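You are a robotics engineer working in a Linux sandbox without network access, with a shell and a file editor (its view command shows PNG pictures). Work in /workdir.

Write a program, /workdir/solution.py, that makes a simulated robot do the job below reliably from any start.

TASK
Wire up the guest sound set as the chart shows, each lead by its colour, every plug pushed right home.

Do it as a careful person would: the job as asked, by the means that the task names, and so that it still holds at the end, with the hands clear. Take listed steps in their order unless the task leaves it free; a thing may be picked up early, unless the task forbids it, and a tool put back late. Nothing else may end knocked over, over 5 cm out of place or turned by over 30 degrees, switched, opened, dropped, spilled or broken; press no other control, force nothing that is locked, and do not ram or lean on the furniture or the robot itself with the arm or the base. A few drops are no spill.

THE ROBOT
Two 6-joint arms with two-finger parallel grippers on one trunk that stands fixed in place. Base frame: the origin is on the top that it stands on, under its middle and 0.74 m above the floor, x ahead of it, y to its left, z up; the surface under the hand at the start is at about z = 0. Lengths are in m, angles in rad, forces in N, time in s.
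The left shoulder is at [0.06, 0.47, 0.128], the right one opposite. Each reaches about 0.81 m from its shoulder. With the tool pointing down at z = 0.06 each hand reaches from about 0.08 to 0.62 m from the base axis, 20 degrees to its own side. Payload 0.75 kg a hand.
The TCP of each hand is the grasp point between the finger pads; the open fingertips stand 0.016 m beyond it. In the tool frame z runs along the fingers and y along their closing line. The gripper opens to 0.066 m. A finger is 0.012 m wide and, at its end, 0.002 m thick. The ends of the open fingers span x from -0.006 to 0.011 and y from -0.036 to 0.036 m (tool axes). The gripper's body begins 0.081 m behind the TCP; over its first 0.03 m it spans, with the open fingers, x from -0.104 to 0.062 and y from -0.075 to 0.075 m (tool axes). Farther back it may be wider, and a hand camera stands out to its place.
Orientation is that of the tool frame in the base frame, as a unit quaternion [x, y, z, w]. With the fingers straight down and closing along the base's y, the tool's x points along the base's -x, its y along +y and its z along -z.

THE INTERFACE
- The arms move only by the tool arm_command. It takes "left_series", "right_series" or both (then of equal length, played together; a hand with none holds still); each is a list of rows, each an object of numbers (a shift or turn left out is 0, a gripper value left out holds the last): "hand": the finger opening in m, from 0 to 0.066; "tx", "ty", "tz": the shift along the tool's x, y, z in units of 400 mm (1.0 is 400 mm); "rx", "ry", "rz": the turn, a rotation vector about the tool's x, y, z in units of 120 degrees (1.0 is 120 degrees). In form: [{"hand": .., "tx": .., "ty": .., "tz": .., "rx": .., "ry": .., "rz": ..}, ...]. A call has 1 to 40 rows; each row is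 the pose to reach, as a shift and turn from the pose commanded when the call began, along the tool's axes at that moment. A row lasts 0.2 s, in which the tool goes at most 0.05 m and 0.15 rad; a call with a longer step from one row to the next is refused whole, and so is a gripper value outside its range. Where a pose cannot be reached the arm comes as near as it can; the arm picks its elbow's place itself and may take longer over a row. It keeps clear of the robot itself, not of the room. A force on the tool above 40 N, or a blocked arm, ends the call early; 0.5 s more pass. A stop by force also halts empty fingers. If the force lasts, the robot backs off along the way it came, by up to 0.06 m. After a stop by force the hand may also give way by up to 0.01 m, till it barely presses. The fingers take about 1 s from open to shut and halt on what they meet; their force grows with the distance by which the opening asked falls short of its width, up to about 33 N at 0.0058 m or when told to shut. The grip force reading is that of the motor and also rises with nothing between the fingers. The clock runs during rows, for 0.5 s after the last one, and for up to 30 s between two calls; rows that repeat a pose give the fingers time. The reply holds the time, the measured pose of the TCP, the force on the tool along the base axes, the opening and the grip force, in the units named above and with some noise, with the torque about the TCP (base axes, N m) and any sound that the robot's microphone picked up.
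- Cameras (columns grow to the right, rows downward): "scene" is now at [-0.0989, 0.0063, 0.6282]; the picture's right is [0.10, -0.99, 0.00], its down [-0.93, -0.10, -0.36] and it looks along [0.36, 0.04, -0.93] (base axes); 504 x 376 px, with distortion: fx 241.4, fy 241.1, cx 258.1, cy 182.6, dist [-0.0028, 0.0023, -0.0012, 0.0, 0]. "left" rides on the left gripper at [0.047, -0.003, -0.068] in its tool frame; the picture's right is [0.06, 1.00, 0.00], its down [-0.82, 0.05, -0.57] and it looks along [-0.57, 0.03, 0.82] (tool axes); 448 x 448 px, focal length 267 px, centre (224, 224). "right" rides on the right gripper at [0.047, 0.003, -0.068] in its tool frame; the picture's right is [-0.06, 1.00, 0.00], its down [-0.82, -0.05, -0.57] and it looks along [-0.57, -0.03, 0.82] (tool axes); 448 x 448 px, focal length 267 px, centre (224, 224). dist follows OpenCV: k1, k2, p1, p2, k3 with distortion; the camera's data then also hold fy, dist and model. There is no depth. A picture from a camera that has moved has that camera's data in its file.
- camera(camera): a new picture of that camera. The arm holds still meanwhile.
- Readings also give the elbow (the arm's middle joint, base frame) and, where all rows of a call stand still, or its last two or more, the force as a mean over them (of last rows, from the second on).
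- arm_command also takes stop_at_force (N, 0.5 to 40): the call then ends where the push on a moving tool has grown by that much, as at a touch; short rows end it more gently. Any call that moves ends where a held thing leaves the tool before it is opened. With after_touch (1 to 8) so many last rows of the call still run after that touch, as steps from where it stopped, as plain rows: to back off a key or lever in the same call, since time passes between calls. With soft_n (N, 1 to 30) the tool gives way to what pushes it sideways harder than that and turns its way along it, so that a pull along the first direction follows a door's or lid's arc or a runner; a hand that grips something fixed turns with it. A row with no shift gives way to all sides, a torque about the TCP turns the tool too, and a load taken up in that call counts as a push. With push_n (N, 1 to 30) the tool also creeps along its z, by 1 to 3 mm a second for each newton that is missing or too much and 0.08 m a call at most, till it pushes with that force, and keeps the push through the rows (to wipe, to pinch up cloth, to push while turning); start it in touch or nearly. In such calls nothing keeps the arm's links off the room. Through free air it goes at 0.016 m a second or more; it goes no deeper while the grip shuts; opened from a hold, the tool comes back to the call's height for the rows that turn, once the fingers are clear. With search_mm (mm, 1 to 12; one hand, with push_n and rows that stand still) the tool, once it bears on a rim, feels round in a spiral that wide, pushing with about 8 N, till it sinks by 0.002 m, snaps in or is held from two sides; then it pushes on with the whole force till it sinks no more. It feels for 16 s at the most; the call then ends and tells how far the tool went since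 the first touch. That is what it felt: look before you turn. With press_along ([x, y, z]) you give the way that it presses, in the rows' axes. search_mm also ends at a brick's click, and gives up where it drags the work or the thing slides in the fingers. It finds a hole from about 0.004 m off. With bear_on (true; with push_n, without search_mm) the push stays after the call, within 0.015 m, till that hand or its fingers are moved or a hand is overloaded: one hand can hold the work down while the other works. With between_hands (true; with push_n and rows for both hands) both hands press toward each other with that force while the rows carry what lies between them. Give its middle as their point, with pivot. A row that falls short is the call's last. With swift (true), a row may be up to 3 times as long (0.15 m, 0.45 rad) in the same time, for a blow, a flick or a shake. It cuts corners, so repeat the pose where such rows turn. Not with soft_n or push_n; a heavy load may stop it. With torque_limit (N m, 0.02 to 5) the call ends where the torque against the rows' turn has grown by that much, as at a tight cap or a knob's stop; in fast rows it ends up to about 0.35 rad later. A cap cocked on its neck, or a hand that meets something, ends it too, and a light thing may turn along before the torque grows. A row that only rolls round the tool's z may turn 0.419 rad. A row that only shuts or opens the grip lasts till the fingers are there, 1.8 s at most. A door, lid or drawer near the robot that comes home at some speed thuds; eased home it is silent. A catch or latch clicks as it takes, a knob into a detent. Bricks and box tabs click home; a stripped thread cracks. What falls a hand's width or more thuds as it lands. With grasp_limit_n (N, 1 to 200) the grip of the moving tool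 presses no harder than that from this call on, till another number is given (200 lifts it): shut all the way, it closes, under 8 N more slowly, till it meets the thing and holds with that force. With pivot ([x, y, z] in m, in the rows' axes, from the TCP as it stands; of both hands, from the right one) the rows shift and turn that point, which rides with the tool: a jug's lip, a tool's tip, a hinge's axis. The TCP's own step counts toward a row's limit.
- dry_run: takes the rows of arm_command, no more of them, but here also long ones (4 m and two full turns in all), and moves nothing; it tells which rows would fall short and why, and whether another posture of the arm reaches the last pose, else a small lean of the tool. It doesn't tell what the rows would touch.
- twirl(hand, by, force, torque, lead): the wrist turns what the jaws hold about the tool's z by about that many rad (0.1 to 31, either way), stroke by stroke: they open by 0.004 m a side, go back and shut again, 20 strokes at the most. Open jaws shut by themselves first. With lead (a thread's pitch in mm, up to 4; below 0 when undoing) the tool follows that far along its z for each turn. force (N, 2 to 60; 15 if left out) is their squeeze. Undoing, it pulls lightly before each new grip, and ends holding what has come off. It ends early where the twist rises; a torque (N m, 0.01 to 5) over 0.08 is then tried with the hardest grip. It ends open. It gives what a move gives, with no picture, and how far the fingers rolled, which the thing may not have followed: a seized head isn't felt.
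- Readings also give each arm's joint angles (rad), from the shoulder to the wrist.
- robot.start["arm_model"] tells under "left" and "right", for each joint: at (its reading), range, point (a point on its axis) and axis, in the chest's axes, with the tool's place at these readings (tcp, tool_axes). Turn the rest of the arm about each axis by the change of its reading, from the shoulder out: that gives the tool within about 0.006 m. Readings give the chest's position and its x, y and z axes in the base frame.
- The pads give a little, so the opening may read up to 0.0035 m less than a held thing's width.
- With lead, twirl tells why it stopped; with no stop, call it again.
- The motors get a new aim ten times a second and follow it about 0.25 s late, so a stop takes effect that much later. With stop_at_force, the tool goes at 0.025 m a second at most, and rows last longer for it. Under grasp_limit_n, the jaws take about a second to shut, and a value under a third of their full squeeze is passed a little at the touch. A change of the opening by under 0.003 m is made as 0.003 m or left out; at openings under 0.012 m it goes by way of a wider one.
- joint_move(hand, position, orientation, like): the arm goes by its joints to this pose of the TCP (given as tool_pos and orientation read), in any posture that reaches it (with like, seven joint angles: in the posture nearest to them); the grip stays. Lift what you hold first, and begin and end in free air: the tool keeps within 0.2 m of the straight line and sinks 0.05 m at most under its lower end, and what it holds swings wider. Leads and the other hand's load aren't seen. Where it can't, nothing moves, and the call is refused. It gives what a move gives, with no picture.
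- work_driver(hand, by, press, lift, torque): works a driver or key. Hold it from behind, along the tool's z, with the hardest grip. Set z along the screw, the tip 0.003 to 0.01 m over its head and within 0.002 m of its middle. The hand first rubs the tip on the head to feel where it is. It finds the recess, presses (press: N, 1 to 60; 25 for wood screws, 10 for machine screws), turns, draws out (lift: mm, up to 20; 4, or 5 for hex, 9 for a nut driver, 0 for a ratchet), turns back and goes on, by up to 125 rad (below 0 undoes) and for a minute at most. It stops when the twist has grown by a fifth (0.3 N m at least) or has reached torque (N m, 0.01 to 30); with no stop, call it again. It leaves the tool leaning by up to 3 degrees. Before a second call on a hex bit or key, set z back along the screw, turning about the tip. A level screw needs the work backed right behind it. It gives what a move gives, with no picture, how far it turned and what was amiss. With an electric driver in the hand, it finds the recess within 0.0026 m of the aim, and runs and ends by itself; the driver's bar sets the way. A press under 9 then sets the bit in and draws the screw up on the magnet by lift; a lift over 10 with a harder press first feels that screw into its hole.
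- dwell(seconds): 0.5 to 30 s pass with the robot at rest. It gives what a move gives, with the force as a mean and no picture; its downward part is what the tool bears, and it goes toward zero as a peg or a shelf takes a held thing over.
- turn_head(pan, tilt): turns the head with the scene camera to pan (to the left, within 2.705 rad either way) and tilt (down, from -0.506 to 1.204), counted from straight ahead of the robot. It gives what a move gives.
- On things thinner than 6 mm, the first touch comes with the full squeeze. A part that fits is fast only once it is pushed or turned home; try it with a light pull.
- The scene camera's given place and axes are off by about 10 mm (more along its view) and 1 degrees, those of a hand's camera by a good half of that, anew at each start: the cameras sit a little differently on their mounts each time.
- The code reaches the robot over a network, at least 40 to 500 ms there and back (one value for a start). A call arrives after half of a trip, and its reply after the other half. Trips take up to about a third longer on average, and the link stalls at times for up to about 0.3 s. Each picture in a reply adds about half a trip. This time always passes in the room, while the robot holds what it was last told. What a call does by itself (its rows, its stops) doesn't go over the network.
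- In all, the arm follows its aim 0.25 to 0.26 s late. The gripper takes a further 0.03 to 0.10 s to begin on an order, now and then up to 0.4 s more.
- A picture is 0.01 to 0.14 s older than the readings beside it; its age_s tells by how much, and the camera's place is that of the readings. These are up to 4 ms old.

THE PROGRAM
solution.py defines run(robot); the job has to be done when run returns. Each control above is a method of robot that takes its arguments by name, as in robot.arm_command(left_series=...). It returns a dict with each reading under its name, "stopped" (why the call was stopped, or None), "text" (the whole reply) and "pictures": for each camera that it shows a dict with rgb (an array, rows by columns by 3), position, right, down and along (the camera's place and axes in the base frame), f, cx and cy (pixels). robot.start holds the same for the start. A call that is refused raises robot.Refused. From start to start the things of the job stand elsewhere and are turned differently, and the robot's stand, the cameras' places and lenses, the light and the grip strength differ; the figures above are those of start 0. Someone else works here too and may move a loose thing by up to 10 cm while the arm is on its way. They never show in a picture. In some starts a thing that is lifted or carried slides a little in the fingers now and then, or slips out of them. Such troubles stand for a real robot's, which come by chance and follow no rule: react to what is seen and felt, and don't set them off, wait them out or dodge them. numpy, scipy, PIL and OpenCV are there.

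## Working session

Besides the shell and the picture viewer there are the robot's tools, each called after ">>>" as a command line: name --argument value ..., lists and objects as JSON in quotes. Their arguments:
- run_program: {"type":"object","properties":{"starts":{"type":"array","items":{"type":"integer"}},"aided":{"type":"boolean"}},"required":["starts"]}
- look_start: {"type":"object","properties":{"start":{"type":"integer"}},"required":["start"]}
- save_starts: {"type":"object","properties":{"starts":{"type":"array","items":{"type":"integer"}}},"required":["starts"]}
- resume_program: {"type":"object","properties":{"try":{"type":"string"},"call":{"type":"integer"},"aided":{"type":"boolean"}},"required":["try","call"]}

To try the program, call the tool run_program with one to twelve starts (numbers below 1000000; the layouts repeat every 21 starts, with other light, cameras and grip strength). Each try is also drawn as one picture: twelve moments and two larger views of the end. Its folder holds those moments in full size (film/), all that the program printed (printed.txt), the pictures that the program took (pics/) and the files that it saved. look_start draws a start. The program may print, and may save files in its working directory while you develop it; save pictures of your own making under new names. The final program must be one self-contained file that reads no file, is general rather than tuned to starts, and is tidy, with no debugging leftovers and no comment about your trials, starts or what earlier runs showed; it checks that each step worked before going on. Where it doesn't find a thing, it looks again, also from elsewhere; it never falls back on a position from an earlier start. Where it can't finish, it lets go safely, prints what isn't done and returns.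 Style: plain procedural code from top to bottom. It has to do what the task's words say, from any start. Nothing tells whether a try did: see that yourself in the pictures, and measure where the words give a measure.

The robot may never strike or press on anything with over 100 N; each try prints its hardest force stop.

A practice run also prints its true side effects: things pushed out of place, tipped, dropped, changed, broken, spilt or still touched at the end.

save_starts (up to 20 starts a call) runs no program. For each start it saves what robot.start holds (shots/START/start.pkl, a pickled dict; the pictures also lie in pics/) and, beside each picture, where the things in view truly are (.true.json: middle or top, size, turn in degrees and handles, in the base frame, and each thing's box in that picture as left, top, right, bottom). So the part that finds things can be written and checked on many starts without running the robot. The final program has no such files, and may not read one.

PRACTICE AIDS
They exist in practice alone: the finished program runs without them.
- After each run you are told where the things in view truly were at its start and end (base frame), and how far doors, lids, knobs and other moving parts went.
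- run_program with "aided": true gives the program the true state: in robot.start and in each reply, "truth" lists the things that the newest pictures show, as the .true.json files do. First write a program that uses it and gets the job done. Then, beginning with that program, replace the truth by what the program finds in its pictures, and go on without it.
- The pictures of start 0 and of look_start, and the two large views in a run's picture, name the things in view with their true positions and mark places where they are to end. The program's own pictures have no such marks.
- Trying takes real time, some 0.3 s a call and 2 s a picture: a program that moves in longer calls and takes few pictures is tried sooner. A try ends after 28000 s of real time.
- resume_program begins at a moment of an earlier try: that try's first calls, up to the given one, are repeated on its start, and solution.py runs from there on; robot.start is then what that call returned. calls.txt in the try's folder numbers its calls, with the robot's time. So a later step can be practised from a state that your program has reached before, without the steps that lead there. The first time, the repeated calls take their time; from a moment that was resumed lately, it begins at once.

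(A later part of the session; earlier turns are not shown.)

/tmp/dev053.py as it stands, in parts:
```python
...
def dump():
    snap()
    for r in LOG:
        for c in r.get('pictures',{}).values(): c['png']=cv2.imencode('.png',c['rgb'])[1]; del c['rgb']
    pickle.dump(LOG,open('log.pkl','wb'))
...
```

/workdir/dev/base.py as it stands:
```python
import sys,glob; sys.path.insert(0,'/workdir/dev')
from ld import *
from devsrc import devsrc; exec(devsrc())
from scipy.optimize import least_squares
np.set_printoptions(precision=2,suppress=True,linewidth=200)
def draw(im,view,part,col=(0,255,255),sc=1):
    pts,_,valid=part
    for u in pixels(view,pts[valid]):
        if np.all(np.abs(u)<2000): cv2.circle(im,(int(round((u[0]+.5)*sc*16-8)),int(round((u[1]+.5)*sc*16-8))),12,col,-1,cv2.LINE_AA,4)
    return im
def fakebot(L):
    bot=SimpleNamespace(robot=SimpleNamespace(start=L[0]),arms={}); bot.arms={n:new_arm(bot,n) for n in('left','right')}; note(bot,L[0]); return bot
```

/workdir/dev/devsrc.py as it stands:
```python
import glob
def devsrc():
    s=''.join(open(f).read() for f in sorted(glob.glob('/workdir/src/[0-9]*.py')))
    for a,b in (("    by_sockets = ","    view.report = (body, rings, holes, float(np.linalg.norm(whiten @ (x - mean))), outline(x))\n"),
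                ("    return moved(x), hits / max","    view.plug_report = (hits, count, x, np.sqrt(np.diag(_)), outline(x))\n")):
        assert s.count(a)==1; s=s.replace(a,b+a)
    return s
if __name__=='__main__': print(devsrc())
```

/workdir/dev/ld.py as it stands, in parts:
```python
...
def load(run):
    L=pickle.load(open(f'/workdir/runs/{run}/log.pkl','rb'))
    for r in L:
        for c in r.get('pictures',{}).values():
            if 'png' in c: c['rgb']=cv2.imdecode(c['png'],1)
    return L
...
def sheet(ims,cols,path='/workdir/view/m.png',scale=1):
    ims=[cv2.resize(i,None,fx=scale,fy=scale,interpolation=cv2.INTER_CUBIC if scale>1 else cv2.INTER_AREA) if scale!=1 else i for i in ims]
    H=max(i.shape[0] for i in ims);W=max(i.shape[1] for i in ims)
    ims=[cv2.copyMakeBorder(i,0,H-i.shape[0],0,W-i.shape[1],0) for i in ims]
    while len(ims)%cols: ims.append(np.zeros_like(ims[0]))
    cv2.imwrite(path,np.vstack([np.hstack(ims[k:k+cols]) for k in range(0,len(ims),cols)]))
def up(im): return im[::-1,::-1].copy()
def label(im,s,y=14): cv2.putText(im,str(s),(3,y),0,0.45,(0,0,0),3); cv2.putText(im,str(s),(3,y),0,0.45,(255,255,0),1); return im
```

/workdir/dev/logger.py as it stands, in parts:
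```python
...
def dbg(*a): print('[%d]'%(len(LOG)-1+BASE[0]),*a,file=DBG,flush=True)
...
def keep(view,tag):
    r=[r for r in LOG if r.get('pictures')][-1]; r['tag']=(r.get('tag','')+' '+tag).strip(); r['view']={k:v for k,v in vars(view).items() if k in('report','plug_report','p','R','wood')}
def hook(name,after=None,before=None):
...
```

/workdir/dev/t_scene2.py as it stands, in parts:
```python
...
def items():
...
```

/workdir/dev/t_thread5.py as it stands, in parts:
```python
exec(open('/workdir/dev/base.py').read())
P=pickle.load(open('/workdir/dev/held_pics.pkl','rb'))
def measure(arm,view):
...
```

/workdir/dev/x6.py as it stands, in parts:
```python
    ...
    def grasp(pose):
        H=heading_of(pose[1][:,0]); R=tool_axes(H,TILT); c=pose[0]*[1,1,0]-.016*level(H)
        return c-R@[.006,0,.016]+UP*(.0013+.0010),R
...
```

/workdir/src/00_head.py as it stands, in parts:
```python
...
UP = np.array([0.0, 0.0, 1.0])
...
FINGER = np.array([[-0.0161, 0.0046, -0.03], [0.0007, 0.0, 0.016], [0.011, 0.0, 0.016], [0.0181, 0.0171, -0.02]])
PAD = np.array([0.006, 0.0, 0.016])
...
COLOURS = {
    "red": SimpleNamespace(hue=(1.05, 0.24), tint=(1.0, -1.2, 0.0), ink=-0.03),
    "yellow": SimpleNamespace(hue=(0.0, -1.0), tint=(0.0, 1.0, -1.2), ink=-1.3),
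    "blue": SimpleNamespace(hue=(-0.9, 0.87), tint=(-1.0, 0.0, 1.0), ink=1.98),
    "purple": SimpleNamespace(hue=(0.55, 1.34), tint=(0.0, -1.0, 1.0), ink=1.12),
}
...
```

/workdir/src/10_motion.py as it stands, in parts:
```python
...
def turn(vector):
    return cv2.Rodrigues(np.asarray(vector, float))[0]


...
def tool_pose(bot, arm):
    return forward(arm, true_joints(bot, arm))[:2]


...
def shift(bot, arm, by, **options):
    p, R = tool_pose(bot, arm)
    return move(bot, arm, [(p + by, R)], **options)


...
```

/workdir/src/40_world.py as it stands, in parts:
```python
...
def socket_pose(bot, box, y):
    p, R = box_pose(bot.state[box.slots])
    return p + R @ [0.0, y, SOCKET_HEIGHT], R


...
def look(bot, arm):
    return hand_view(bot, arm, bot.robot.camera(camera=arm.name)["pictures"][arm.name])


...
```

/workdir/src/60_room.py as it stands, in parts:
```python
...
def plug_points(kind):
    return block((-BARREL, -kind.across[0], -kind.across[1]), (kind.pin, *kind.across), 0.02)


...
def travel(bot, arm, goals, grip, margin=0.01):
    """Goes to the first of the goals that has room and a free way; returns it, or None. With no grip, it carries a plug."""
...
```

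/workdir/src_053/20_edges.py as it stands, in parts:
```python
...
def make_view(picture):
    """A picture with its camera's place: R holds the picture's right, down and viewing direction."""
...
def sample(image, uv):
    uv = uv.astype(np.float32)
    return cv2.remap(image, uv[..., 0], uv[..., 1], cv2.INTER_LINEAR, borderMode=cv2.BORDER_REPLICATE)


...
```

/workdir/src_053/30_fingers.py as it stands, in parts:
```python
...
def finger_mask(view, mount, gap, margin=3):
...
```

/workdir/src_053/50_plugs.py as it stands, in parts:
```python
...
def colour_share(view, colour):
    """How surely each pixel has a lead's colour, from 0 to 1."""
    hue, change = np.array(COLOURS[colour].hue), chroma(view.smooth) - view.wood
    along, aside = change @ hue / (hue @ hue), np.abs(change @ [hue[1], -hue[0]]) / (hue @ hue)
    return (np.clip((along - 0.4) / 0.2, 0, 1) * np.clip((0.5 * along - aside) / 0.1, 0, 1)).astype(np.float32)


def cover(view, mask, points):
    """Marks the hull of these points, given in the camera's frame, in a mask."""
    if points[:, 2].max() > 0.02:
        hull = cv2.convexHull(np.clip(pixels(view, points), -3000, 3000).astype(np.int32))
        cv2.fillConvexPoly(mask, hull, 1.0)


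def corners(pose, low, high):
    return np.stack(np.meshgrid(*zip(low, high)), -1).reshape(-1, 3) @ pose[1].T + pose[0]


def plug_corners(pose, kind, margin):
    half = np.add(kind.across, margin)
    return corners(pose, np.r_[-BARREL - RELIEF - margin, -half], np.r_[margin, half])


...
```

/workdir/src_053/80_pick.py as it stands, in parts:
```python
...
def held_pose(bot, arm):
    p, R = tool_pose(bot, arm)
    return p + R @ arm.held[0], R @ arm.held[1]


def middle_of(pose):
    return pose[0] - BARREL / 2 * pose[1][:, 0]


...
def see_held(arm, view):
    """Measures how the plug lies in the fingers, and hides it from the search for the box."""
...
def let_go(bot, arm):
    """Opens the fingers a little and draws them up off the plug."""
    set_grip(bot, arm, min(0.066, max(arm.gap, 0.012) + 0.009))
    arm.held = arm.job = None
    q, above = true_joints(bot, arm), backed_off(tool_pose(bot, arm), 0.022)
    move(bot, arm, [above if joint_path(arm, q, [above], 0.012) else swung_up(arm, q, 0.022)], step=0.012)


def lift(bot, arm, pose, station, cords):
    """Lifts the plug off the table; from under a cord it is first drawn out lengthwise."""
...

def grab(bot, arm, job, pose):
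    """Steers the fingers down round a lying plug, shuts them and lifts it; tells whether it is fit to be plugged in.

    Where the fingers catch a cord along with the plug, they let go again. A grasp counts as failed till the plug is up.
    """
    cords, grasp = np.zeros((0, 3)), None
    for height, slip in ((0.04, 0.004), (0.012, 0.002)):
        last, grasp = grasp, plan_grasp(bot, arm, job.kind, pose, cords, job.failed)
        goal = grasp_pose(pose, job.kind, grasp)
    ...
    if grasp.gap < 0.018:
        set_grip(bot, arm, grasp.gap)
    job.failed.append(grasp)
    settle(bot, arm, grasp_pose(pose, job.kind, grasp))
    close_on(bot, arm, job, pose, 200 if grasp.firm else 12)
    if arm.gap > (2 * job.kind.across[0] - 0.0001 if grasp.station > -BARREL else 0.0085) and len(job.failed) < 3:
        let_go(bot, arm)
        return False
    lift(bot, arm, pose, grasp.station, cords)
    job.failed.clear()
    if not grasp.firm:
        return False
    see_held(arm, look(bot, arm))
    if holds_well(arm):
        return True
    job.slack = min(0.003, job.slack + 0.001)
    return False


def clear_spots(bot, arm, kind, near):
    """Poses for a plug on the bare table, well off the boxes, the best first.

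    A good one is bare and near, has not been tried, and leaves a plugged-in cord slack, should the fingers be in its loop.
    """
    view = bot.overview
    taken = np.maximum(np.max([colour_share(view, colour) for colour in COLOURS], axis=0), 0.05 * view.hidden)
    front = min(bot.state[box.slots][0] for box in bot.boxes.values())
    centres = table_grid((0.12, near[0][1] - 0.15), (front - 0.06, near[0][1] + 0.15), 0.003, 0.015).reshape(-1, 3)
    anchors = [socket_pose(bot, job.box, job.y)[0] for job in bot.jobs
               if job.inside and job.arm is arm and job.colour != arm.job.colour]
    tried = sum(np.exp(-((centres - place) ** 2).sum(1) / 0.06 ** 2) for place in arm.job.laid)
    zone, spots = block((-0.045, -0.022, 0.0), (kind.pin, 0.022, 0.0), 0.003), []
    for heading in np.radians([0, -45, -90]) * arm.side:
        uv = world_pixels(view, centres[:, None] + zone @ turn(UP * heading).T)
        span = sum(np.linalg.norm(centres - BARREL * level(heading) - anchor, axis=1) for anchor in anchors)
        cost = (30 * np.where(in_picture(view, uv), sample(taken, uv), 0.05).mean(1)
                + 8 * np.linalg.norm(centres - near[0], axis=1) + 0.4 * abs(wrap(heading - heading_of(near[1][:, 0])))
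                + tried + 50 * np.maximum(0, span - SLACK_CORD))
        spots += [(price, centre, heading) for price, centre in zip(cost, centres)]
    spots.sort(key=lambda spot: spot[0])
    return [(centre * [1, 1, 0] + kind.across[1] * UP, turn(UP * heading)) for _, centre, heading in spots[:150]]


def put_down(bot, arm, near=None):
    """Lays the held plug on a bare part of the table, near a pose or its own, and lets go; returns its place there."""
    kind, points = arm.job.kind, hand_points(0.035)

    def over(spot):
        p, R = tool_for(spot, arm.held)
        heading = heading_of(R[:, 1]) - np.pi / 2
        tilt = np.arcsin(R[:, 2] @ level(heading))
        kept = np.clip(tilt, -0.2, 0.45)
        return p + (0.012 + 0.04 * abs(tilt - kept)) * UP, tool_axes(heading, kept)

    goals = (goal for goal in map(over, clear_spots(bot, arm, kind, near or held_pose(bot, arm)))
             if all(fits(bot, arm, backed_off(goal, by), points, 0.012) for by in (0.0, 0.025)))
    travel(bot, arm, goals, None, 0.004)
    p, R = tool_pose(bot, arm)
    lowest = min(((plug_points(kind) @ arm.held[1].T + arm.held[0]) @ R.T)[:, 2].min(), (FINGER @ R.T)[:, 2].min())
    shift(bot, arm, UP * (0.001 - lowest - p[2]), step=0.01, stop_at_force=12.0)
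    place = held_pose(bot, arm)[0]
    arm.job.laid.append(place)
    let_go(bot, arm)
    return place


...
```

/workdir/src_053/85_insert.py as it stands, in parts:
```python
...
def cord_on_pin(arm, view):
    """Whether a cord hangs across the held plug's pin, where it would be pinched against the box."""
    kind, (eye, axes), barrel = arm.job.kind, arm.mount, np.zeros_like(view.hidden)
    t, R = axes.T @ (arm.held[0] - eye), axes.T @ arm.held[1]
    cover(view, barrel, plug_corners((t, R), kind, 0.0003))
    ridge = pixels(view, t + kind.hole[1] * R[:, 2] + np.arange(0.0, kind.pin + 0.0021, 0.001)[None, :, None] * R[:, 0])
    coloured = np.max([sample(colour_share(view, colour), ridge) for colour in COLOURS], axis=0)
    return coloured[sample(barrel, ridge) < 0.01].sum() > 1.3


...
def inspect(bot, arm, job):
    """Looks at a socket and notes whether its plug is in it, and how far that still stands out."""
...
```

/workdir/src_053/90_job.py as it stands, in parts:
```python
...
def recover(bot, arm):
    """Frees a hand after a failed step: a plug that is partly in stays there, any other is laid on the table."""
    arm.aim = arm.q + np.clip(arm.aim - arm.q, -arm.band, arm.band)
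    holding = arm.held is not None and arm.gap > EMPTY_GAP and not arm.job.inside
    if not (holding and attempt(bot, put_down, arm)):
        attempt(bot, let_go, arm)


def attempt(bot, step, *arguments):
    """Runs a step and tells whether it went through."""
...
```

View /workdir/view/m.png

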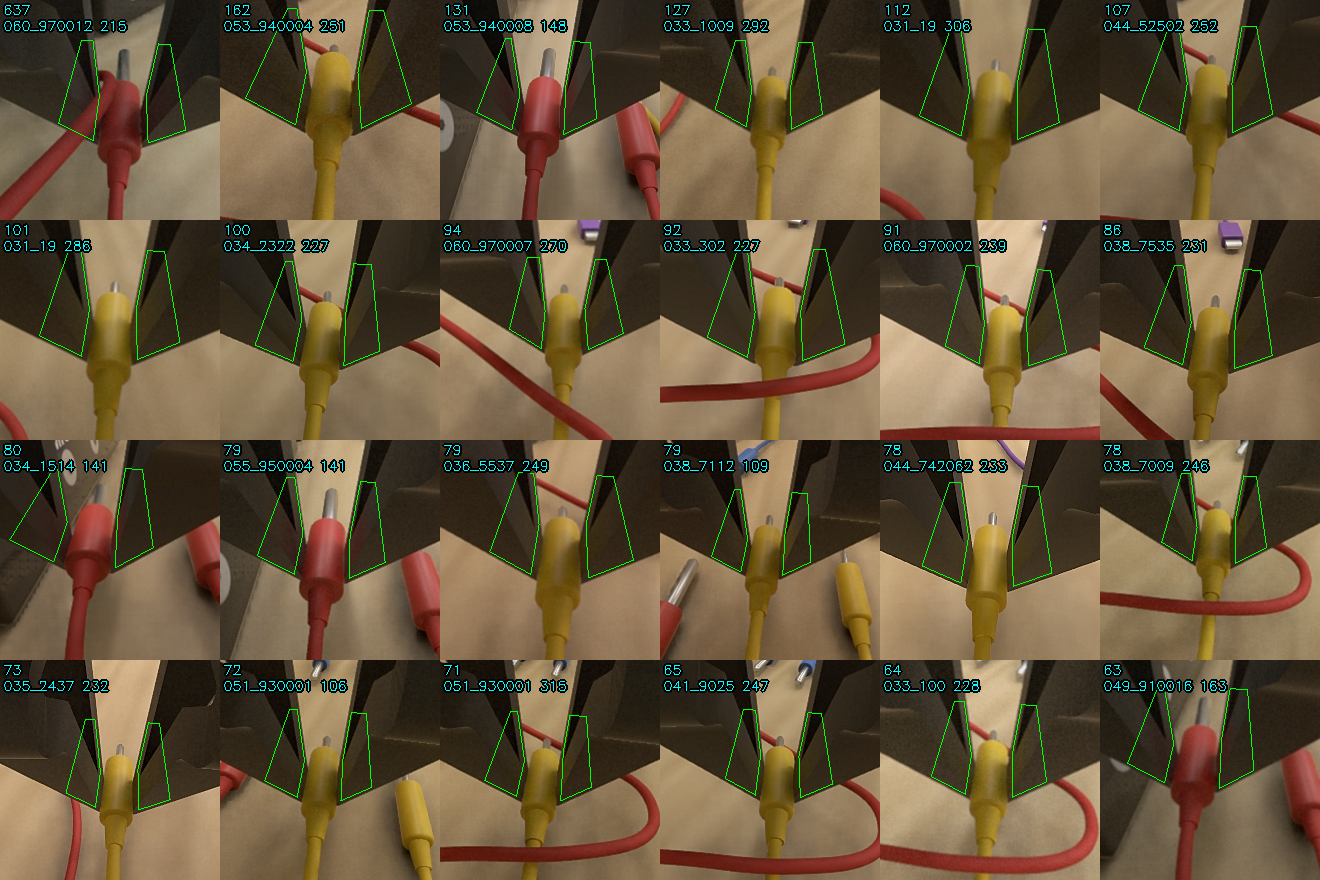

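```bash
cd /workdir; cat dev/ed.py; python3 - <<'EOF'
f='/workdir/src/80_pick.py'; s=open(f).read()
a='''def grab(bot, arm, job, pose):'''
b='''def cord_in_fingers(arm, view):
    """Whether a cord runs through the shut fingers above the plug; it then hides a part of a finger near its tip."""
    (eye, axes), plug, tips = arm.mount, np.zeros_like(view.hidden), np.zeros_like(view.hidden)
    cover(view, plug, (plug_corners(arm.held, arm.job.kind, 0.001) - eye) @ axes)
    half = np.array([0.012, arm.gap / 2 + 0.01, 0.016])
    cover(view, tips, (corners((PAD - 0.01 * UP, np.eye(3)), -half, half) - eye) @ axes)
    fingers = cv2.erode(finger_mask(view, arm.mount, arm.gap, 0), np.ones((5, 5))) * tips * (1 - plug)
    return (fingers * any_colour(view) * (view.smooth.max(2) > 35)).sum() > 320


def set_down(bot, arm):
    """Lowers the held plug onto the table and lets go; returns its place there."""
    p, R = tool_pose(bot, arm)
    lowest = (np.vstack([plug_points(arm.job.kind) @ arm.held[1].T + arm.held[0], FINGER]) @ R.T)[:, 2].min()
    shift(bot, arm, UP * (0.001 - lowest - p[2]), step=0.01, stop_at_force=12.0)
    place = held_pose(bot, arm)[0]
    arm.job.laid.append(place)
    let_go(bot, arm)
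    return place


def grab(bot, arm, job, pose):'''
assert s.count(a)==1; s=s.replace(a,b)
a='''    lift(bot, arm, pose, grasp.station, cords)
    job.failed.clear()
    if not grasp.firm:
        return False
    see_held(arm, look(bot, arm))
'''
b='''    lift(bot, arm, pose, grasp.station, cords)
    view = look(bot, arm)
    if cord_in_fingers(arm, view) and len(job.failed) < 4:
        set_down(bot, arm)
        return False
    job.failed.clear()
    if not grasp.firm:
        return False
    see_held(arm, view)
'''
assert s.count(a)==1; s=s.replace(a,b)
a='''    travel(bot, arm, goals, None, 0.004)
    p, R = tool_pose(bot, arm)
    lowest = min(((plug_points(kind) @ arm.held[1].T + arm.held[0]) @ R.T)[:, 2].min(), (FINGER @ R.T)[:, 2].min())
    shift(bot, arm, UP * (0.001 - lowest - p[2]), step=0.01, stop_at_force=12.0)
    place = held_pose(bot, arm)[0]
    arm.job.laid.append(place)
    let_go(bot, arm)
    return place
'''
b='''    travel(bot, arm, goals, None, 0.004)
    return set_down(bot, arm)
'''
assert s.count(a)==1; s=s.replace(a,b)
a='''np.maximum(np.max([colour_share(view, colour) for colour in COLOURS], axis=0), 0.05 * view.hidden)'''
assert s.count(a)==1; s=s.replace(a,'np.maximum(any_colour(view), 0.05 * view.hidden)')
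open(f,'w').write(s)
f='/workdir/src/50_plugs.py'; s=open(f).read()
a='''def cover(view, mask, points):'''
b='''def any_colour(view):
    return np.max([colour_share(view, colour) for colour in COLOURS], axis=0)


def cover(view, mask, points):'''
assert s.count(a)==1; s=s.replace(a,b); open(f,'w').write(s)
f='/workdir/src/85_insert.py'; s=open(f).read()
a='''    coloured = np.max([sample(colour_share(view, colour), ridge) for colour in COLOURS], axis=0)
    return coloured[(sample(barrel, ridge) < 0.01) & (sample(view.smooth, ridge).max(2) > 35)].sum() > 1.3'''
b='''    return sample(any_colour(view), ridge)[(sample(barrel, ridge) < 0.01) & (sample(view.smooth, ridge).max(2) > 35)].sum() > 1.3'''
b='''    bare = (sample(barrel, ridge) < 0.01) & (sample(view.smooth, ridge).max(2) > 35)
    return sample(any_colour(view), ridge)[bare].sum() > 1.3'''
assert s.count(a)==1; s=s.replace(a,b); open(f,'w').write(s)
EOF
cat > dev/t_thread6.py <<'EOF'
exec(open('/workdir/dev/base.py').read())
exec(devsrc().replace('.sum() > 320','.sum(), fingers'))
P=pickle.load(open('/workdir/dev/held_pics.pkl','rb'))
res=[]
for run,n,k,c,arm in P:
    if k!=int(sys.argv[1]): continue
    c=dict(c,rgb=cv2.imdecode(c['png'],1)); view=make_view(c); view.wood=arm.wood; view.hidden=finger_mask(view,arm.mount,arm.gap)
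    s,uv=cord_in_fingers(arm,view); res.append((s,run,n,c['png'],uv.astype('u1') if s>5 else None))
res.sort(key=lambda r:-r[0]); print([(t,sum(r[0]>t for r in res)) for t in (0,2,5,10,20,40,80,160,320)])
ims=[]
for s,run,n,png,m in res[:12]:
    im=cv2.imdecode(png,1)[...,::-1]; im=np.clip(255*(im/255)**.8,0,255).astype('u1').copy()
    if m is not None: cv2.drawContours(im,cv2.findContours(m,cv2.RETR_LIST,cv2.CHAIN_APPROX_NONE)[0],-1,(0,255,0))
    ims.append(label(label(up(im)[130:350,114:334].copy(),'%.0f'%s),'%s %d'%(run.replace('start',''),n),30))
sheet(ims,6,'/workdir/view/m%s.png'%sys.argv[1])
EOF
python3 dev/t_thread6.py 1 & python3 dev/t_thread6.py 2; wait; python3 -c "
import cv2,numpy as np
cv2.imwrite('/workdir/view/m.png',np.vstack([cv2.imread('/workdir/view/m%d.png'%k) for k in(1,2)]))"
```

```text
import re
def sub(f,a,b,n=1):
    f='/workdir/src/'+f+'.py'; s=open(f).read(); assert s.count(a)>=1,(f,a); open(f,'w').write(s.replace(a,b) if n==0 else s.replace(a,b,n))
def cut(f,name,new):
    f='/workdir/src/'+f+'.py'; s=open(f).read(); m=re.search(r'^def %s\(.*?(?=^\n\ndef |^\n\n# ---|\Z)'%name,s,re.S|re.M); assert m,(f,name)
    tail=s[m.end():]; new=new.strip('\n')
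    open(f,'w').write(s[:m.start()]+(new+'\n'+(tail if tail.strip() else '\n\n') if new else tail.lstrip('\n')))
[(0, np.int64(216)), (2, np.int64(136)), (5, np.int64(107)), (10, np.int64(76)), (20, np.int64(49)), (40, np.int64(23)), (80, np.int64(6)), (160, np.int64(0)), (320, np.int64(0))]
[(0, np.int64(462)), (2, np.int64(315)), (5, np.int64(240)), (10, np.int64(170)), (20, np.int64(102)), (40, np.int64(51)), (80, np.int64(12)), (160, np.int64(2)), (320, np.int64(1))]
```

View /workdir/view/m.png

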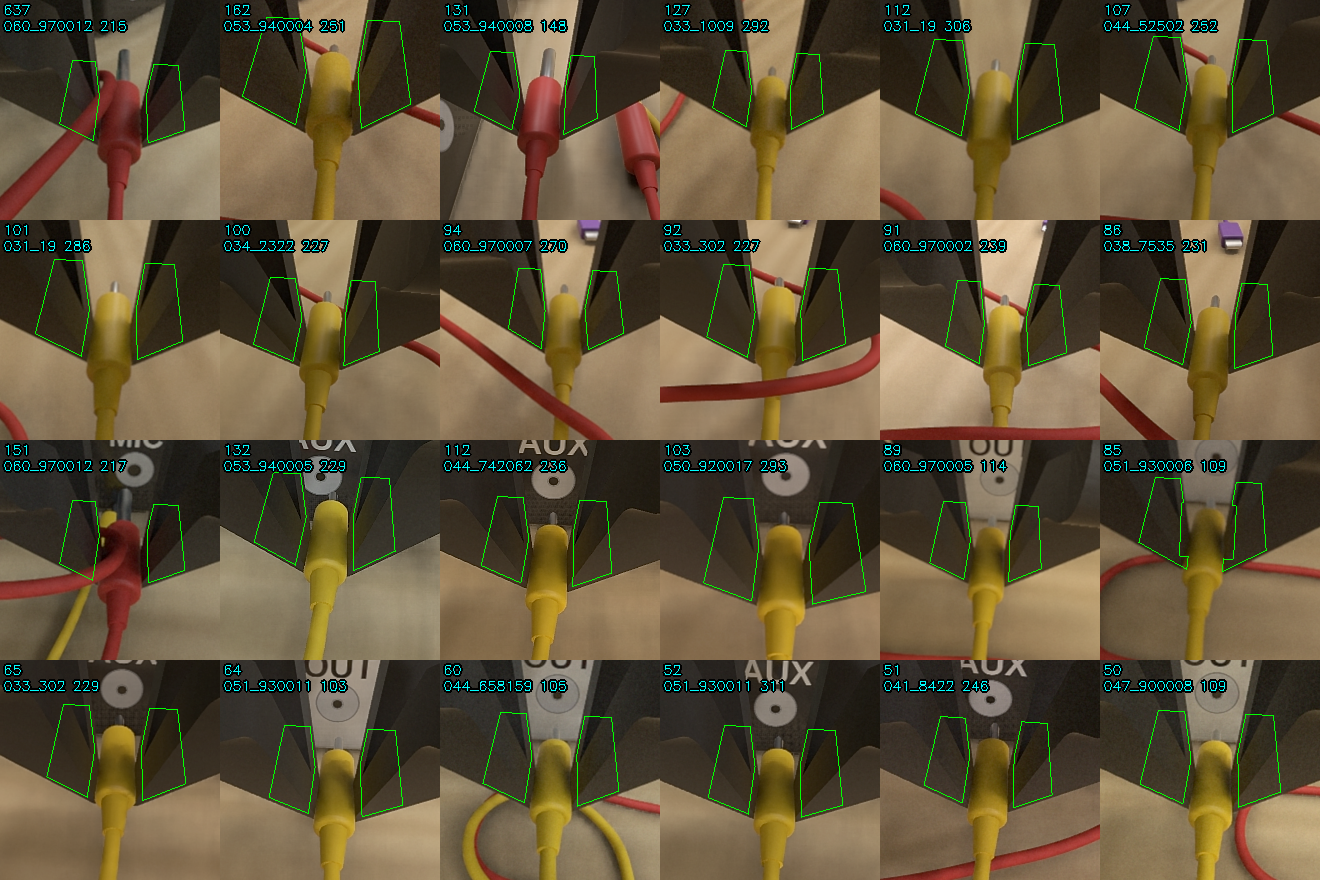

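```bash
cd /workdir; cat dev/r_hook.py; echo ------; cat dev/r.py; echo -----; cat dev/story.sh; sed -i 's/\* (view.smooth.max(2) > 35)).sum() > 320/* (view.smooth.max(2) > 50)).sum() > 320/' src/80_pick.py; python3 dev/t_thread6.py 1; python3 - <<'EOF'
import pickle
EOF
```

```text
RUN,CALL='051_start930016',320
def STEP(bot):
    job=[j for j in bot.jobs if j.colour=='yellow' and j.box.name=='audio interface'][0]; arm=job.arm
    if not attempt(bot,insert,arm,job): recover(bot,arm)
    for _ in range(5):
        if not attempt(bot,connect,job): recover(bot,job.arm)
        elif job.home: break
    for j in bot.jobs:
        if j.inside: inspect(bot,j.arm,j)
------
def run(robot):
    robot=Spy(robot)
    try:
        bot=snapshot(robot,RUN,CALL); STEP(bot)
    except Exception: dbg('CRASH',traceback.format_exc()); raise
    finally: dump()
-----
#!/bin/bash
cd /workdir; for d in runs/$1_*; do echo == $d $(cat $d/printed.txt) puts $(grep -c PUT $d/dbg.txt) pinch $(grep -c PINCH $d/dbg.txt); grep -E "TROUBLE|SHOVE|STOP|NO ROUTE|THRUST F|REFUSED|CRASH|see_box.*False" $d/dbg.txt | cut -c1-130 | grep -v "hand on something"; done
[(0, np.int64(110)), (2, np.int64(61)), (5, np.int64(43)), (10, np.int64(28)), (20, np.int64(12)), (40, np.int64(3)), (80, np.int64(2)), (160, np.int64(1)), (320, np.int64(1))]
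```

View /workdir/view/m1.png

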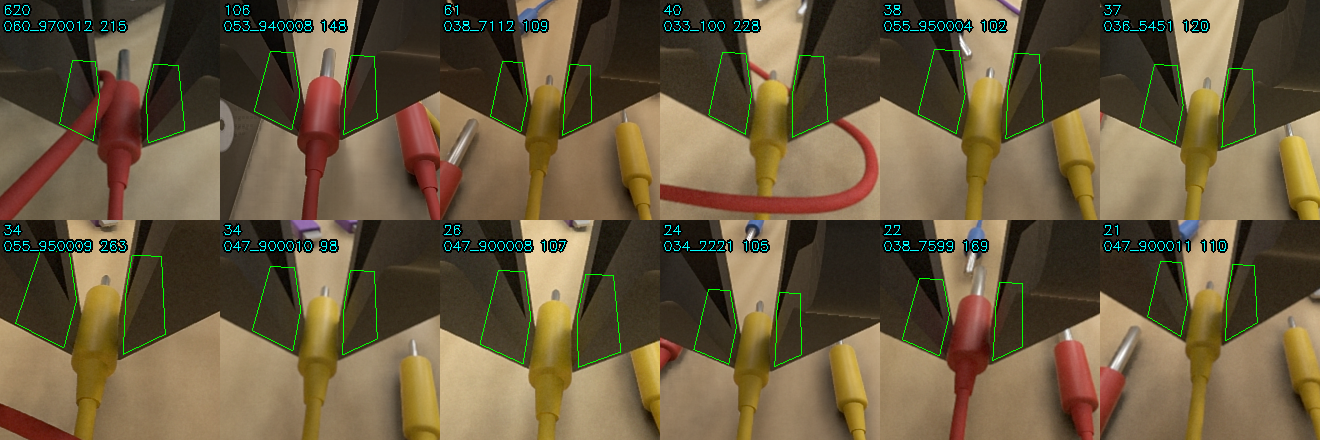

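```bash
cd /workdir; sed -i 's/> 50)).sum() > 320/> 50)).sum() > 200/' src/80_pick.py; cat >> dev/logger.py <<'EOF'
hook('cord_in_fingers',lambda r,arm,view:(keep(view,'THREAD' if r else 'up'),r and dbg('THREADED')))
EOF
cat > dev/r_thread.py <<'EOF'
RUN,CALL='060_start970012',201
def STEP(bot):
    for job in bot.jobs:
        if job.arm.name=='left' and not job.inside:
            for _ in range(4):
                if not attempt(bot,connect,job): recover(bot,job.arm)
                elif job.home: break
    for j in bot.jobs:
        if j.inside: inspect(bot,j.arm,j)
EOF
dev/mk.sh dev/r.py dev/r_thread.py; echo ok
```

```text
ok
```

>>> resume_program --try "060_start970012" --call 201

```text
start 970012: the program ran to its end; ended at 521 s after 156 calls; force stops 0; side effects: none; picture: runs/061_start970012/film.png
truly, at the start (base frame, m): yellow lead middle [0.226, 0.295, 0.003]; yellow plug middle [0.145, 0.176, 0.006], turned 155.0 degrees; yellow plug middle [0.183, 0.158, 0.006], turned 155.0 degrees; red lead middle [0.288, 0.298, 0.035]; red plug middle [0.233, 0.164, 0.007], turned 171.0 degrees; red plug middle [0.275, 0.158, 0.007], turned 171.0 degrees; blue lead middle [0.17, -0.26, 0.003]; blue plug middle [0.238, -0.124, 0.007], turned -35.0 degrees; blue plug middle [0.273, -0.148, 0.007], turned -35.0 degrees; purple lead middle [0.084, -0.223, 0.003]; purple plug middle [0.103, -0.083, 0.006], turned -16.0 degrees; purple plug middle [0.143, -0.094, 0.006], turned -16.0 degrees; headphone amp middle [0.368, -0.179, 0.037], turned -91.0 degrees; mic preamp middle [0.368, 0.203, 0.037], turned -95.0 degrees; audio interface middle [0.38, 0.01, 0.039], turned -90.0 degrees; jingle player middle [0.343, 0.333, 0.032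], turned -84.0 degrees
truly, at the end (base frame, m): yellow lead middle [0.192, 0.207, 0.014]; yellow plug middle [0.318, 0.095, 0.03], turned -90.0 degrees; yellow plug middle [0.318, 0.334, 0.03], turned -89.0 degrees; red lead middle [0.214, 0.161, 0.019]; red plug middle [0.326, 0.04, 0.03], turned -91.0 degrees; red plug middle [0.308, 0.17, 0.03], turned -72.0 degrees; blue lead middle [0.17, -0.26, 0.003]; blue plug middle [0.238, -0.124, 0.007], turned -35.0 degrees; blue plug middle [0.273, -0.148, 0.007], turned -35.0 degrees; purple lead middle [0.084, -0.223, 0.003]; purple plug middle [0.103, -0.083, 0.006], turned -16.0 degrees; purple plug middle [0.143, -0.094, 0.006], turned -16.0 degrees; mic preamp middle [0.361, 0.187, 0.037], turned -72.0 degrees; audio interface middle [0.381, 0.01, 0.039], turned -90.0 degrees; wiring chart middle [0.542, 0.01, 0.139], turned -90.0 degrees; field recorder middle [0.381, -0.315, 0.031], turned -90.0 degrees
```

```bash
cd /workdir; grep -v "push [0-9]* tip\|watch tip\|back \[\|relaxed" runs/061_start970012/dbg.txt | cut -c1-170; python3 dev/show.py 061_start970012 6 0.55 203-400
```

```text
[201] CONNECT red audio interface
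[203] see_box audio interface True ((52, 62), (46, 46), (12, 12)) 0.7 [322.6   4.4  -1.4]
[203] INSPECT red audio interface False out 11.7 (4, 66) [] []
[205] see_box mic preamp True ((55, 71), (14, 14), (0, 0)) 0.6 [325.1 197.   -1.6]
[207]  find [('1.18', '[260.1 185.8   6.9] h-52 p0'), ('0.62', '[219.4 230.8   6.9] h135 p0')]
[207]   lying [259.5 185.4   1.1] h-54 p-3 (66, 66)
[207] SEEK red audio interface [259.5 185.4   1.1] h-54 p-3
[207]  find []
[207]   grasp firm st -23 gap 28 tilt 15 lean 0 floor 0.3 turn 0 cords 0
[209]   lying [259.6 188.3   5.5] h-53 p1 (66, 66)
[209]   grasp firm st -19 gap 28 tilt 15 lean 0 floor 0.3 turn 0 cords 322
[211]   lying [258.7 189.6   6.8] h-53 p0 (61, 62)
[212]   settled [ 0.6 -0.6 -0.8] [0.3 0.3 2.8]
[213]   closed st -16.8 dep 6.1 tilt 14.7 yaw -0.0 roll 0.0 gap 12.6
[215] THREADED
[218]   HELD PINCH let go False
[220] see_box jingle player True ((57, 57), (0, 18), (0, 0)) 0.6 [325.6 328.8  -1.3]
[222] see_box mic preamp True ((58, 71), (14, 14), (0, 0)) 3.8 [324.9 197.1  -1.6]
[224]  find [('1.11', '[261.6 191.3   6.9] h-45 p0'), ('0.63', '[283.5 196.6   6.9] h-15 p0'), ('0.61', '[172.9 280.1   6.9] h135 p0')]
[224]   lying [262.5 188.1   2.1] h-46 p-2 (62, 66)
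[224] SEEK red audio interface [262.5 188.1   2.1] h-46 p-2
[224]   grasp MOVE st -38 gap 20 tilt 15 lean 0 floor 0.3 turn 0 cords 0
[226]   lying [264.  191.1   6.8] h-46 p3 (64, 64)
[226]   grasp MOVE st -19 gap 28 tilt 3 lean 0 floor 5.7 turn 0 cords 196
[228]   lying [262.3 192.3   7.3] h-45 p2 (66, 66)
[230]   settled [-0.3  0.4 -1. ] [ 0.7 -1.1  1.2]
[231]   closed st -19.5 dep 1.9 tilt 1.4 yaw -0.0 roll 0.0 gap 13.1
[233]   HELD st -19.5 dep 1.9 tilt 1.4 yaw -0.0 roll 0.0 gap 13.1 False
[237] PUT DOWN [255.2 121.3   8.8]
[239] see_box jingle player True ((66, 66), (0, 18), (0, 0)) 1.6 [326.5 328.8  -1. ]
[241] see_box mic preamp False ((12, 71), (2, 14), (0, 0)) 2.4 [324.9 197.1  -1.6]
[243] see_box mic preamp True ((56, 62), (14, 14), (0, 0)) 6.0 [307.8 166.9  15.9]
[245]  find [('1.13', '[251.1 121.2   6.9] h-45 p0'), ('0.56', '[229.1 170.3   6.9] h105 p0')]
[245]   lying [251.7 121.3   3.4] h-43 p-3 (56, 65)
[245] SEEK red audio interface [251.7 121.3   3.4] h-43 p-3
[245]   grasp firm st -23 gap 20 tilt 15 lean 6 floor 0.3 turn 0 cords 0
[247]   lying [251.4 123.7   5.6] h-43 p-0 (66, 66)
[247]   grasp firm st -23 gap 20 tilt 15 lean 6 floor 0.3 turn 0 cords 226
[249]   lying [251.1 124.4   6.1] h-43 p0 (64, 64)
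[250]   settled [ 0.5  1.  -0.1] [-0.7 -0.8  3.2]
[251]   closed st -22.3 dep 4.3 tilt 14.3 yaw 0.0 roll 0.0 gap 12.6
[253]   HELD st -21.8 dep 4.1 tilt 13.6 yaw -0.1 roll 0.0 gap 12.6 True
[278] HEARD snap
[280]   THRUST True
[284] see_box audio interface True ((43, 55), (29, 29), (3, 3)) 0.7 [322.3   4.4  -1. ]
[284] INSPECT red audio interface True out -0.5 (64, 64) [] []
[284] CONNECT yellow audio interface
[286] see_box audio interface True ((54, 71), (43, 43), (12, 12)) 0.4 [322.3   4.5  -1. ]
[286] INSPECT yellow audio interface False out 10.8 (6, 66) [] []
[288] see_box jingle player True ((58, 58), (0, 18), (0, 0)) 0.9 [326.3 329.1  -0.8]
[290]  find [('1.05', '[250.5 112.6   5.9] h-30 p0'), ('0.64', '[110.1 307.7   5.9] h142 p0'), ('0.64', '[276.6 340.7   5.9] h45 p0'), ('0.63', '[ 75.8 285.4   5.9] h113 
[290]   lying [251.2 108.1   0.8] h-34 p-3 (60, 66)
[290] SEEK yellow audio interface [251.2 108.1   0.8] h-34 p-3
[290]   grasp firm st -19 gap 26 tilt 15 lean 0 floor 0.3 turn 0 cords 0
[292]   lying [251.3 111.1   2.2] h-31 p0 (54, 66)
[292]   grasp MOVE st -5 gap 18 tilt 15 lean 0 floor 0.3 turn 0 cords 473
[294]   lying [250.3 111.8   4.3] h-31 p3 (44, 56)
[298]   settled [-0.6  1.3  0.6] [ 1.6 -3.9 -2.4]
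[299]   closed st -5.3 dep 3.6 tilt 11.7 yaw -0.0 roll 0.0 gap 10.8
[301]   HELD st -5.3 dep 3.6 tilt 11.7 yaw -0.0 roll 0.0 gap 10.8 False
[305] PUT DOWN [214.1  73.7   6.4]
[307] see_box jingle player True ((65, 65), (1, 18), (0, 0)) 0.4 [326.3 329.1  -0.9]
[309] see_box mic preamp True ((64, 71), (14, 14), (0, 0)) 1.4 [307.5 167.   16.3]
[312]  find [('1.14', '[221.1  65.8   5.9] h-45 p0'), ('0.65', '[174.6 105.    5.9] h142 p0'), ('0.64', '[279.6 342.    5.9] h45 p0'), ('0.62', '[106.  293.9   5.9] h150 
[312]   lying [221.3  63.4   2.8] h-44 p-3 (66, 66)
[312] SEEK yellow audio interface [221.3  63.4   2.8] h-44 p-3
[312]   grasp firm st -19 gap 26 tilt 15 lean 0 floor 0.3 turn 0 cords 0
[314]   lying [221.2  66.5   3.8] h-42 p0 (66, 66)
[314]   grasp firm st -19 gap 26 tilt 15 lean 0 floor 0.3 turn 0 cords 442
[316]   lying [220.8  67.1   4. ] h-42 p2 (65, 65)
[318]   settled [-0.3 -0.9  1.7] [-1.   0.2  9.7]
[319]   closed st -17.4 dep 2.7 tilt 13.7 yaw -0.0 roll 0.0 gap 10.8
[321]   HELD st -17.0 dep 4.3 tilt 14.0 yaw 0.2 roll -0.0 gap 10.8 True
[344] HEARD snap
[345]   THRUST True
[349] see_box audio interface True ((46, 62), (28, 28), (0, 0)) 2.1 [322.2   4.6  -0.8]
[349] INSPECT yellow audio interface True out -0.4 (66, 66) [] []
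[351] see_box jingle player True ((57, 57), (1, 18), (0, 0)) 0.7 [326.2 329.3  -0.7]
[351] INSPECT yellow jingle player True out -0.4 (66, 66) [] []
[353] see_box mic preamp True ((61, 71), (14, 14), (0, 0)) 0.9 [307.4 167.1  16.6]
[353] INSPECT red mic preamp True out -0.1 (64, 64) [] []
[355] see_box audio interface True ((49, 59), (29, 29), (0, 0)) 0.8 [322.2   4.7  -0.7]
[355] INSPECT red audio interface True out -0.1 (66, 66) [] []
[357] see_box audio interface True ((52, 67), (35, 35), (0, 0)) 0.4 [322.2   4.6  -0.8]
[357] INSPECT yellow audio interface True out -0.4 (66, 66) [] []
```

View /workdir/view/m.png

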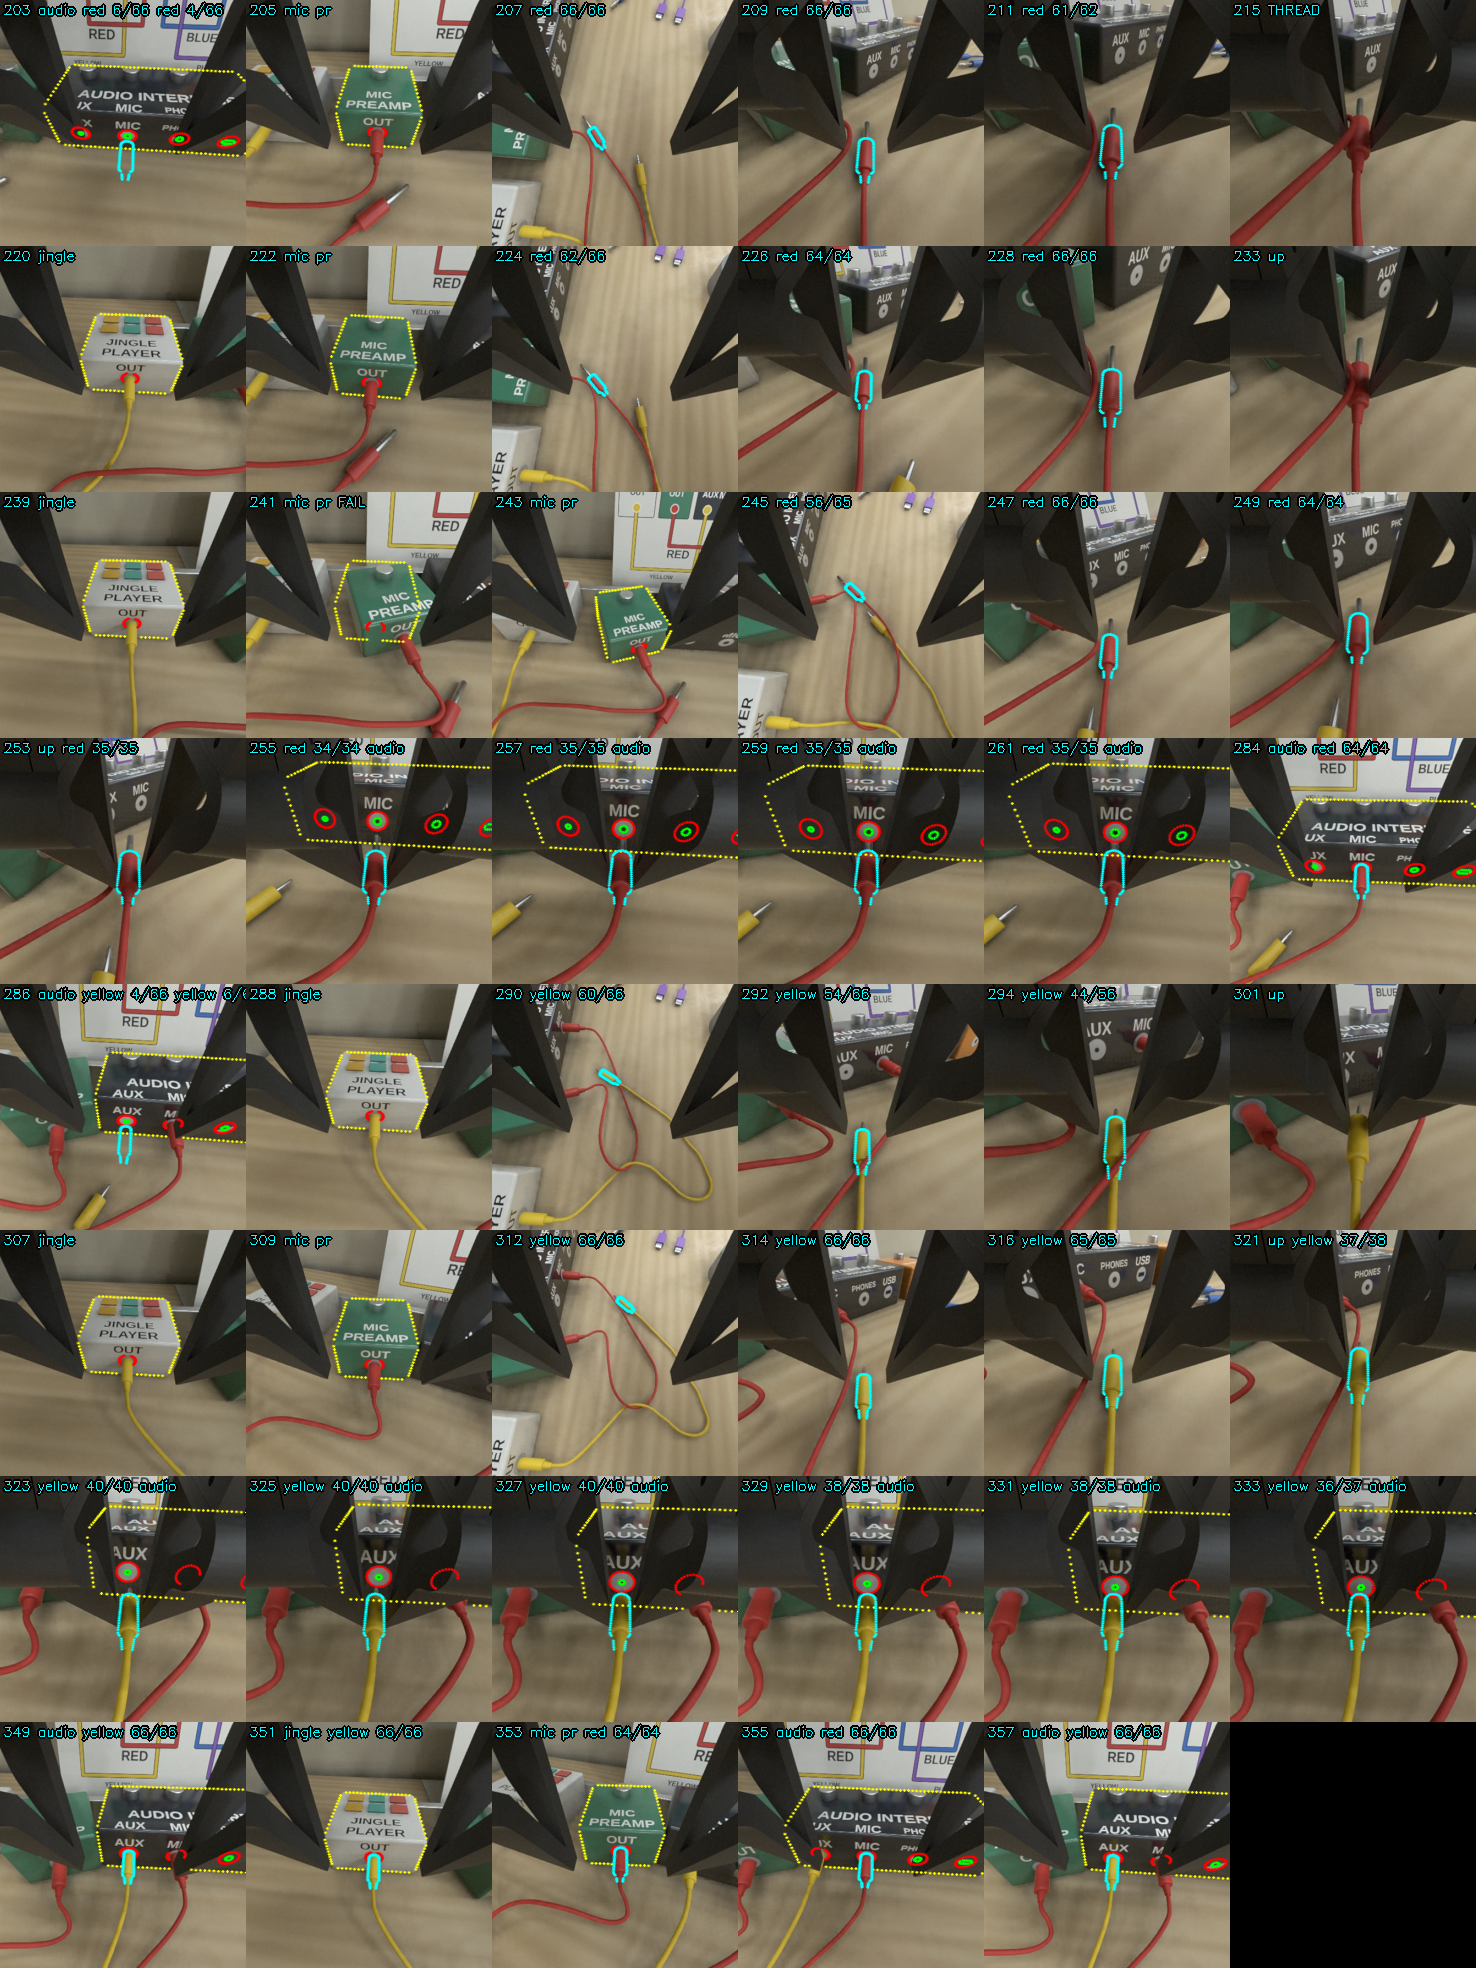

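```bash
cd /workdir; cat > dev/t_first.py <<'EOF'
exec(open('/workdir/dev/base.py').read())
import os,re
from multiprocessing import Pool
def one(run):
    out=[]
    try: L={r.get('n'):r for r in pickle.load(open(f'/workdir/runs/{run}/log.pkl','rb'))}
    except Exception as e: return out
    T=open(f'/workdir/runs/{run}/dbg.txt').read().split('\n'); colour=None
    for i,l in enumerate(T[:-1]):
        m=re.match(r'\[(\d+)\]   lying \[(.*)\] h(\S+) p(\S+)',l)
        if m and T[i+1].startswith('[%s]   grasp'%m[1]) and T[i-1].split(']')[1].startswith('   grasp') and not T[i-1].startswith('[%s]'%m[1]):
            r=L.get(int(m[1]))
            if not r or 'view' not in r or 'bot' not in r or not r.get('pictures'): continue
            (cam,c),=r['pictures'].items(); bot=r['bot']; bot.overview=None; bot.head_poses=None
            pose=np.array(m[2].split(),float)/1e3, turn(UP*np.radians(float(m[3])))@turn([0,-np.radians(float(m[4])),0])
            tails=[socket_pose(bot,j.box,j.y)[0]-[.04,0,0] for j in bot.jobs if j.inside]
            d=min([np.linalg.norm((t-middle_of(pose))[:2]) for t in tails]+[1])
            if d<0.14: out.append((run,r['n'],cam,c,r['view']['p'],r['view']['R'],bot,pose,r['tag'].split()[0],T[i+1],d))
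    return out
if __name__=='__main__':
    runs=sorted(d for d in os.listdir('/workdir/runs') if d[:3]>='041' and os.path.exists('/workdir/runs/%s/log.pkl'%d))
    with Pool(2) as P: R=sum(P.map(one,runs,1),[])
    pickle.dump(R,open('/workdir/dev/first.pkl','wb')); print(len(runs),len(R),np.histogram([r[-1] for r in R],np.arange(0,.141,.02))[0])
EOF
python3 -W ignore dev/t_first.py
```

```text
103 274 [  0   6   8  37 103  75  45]
```

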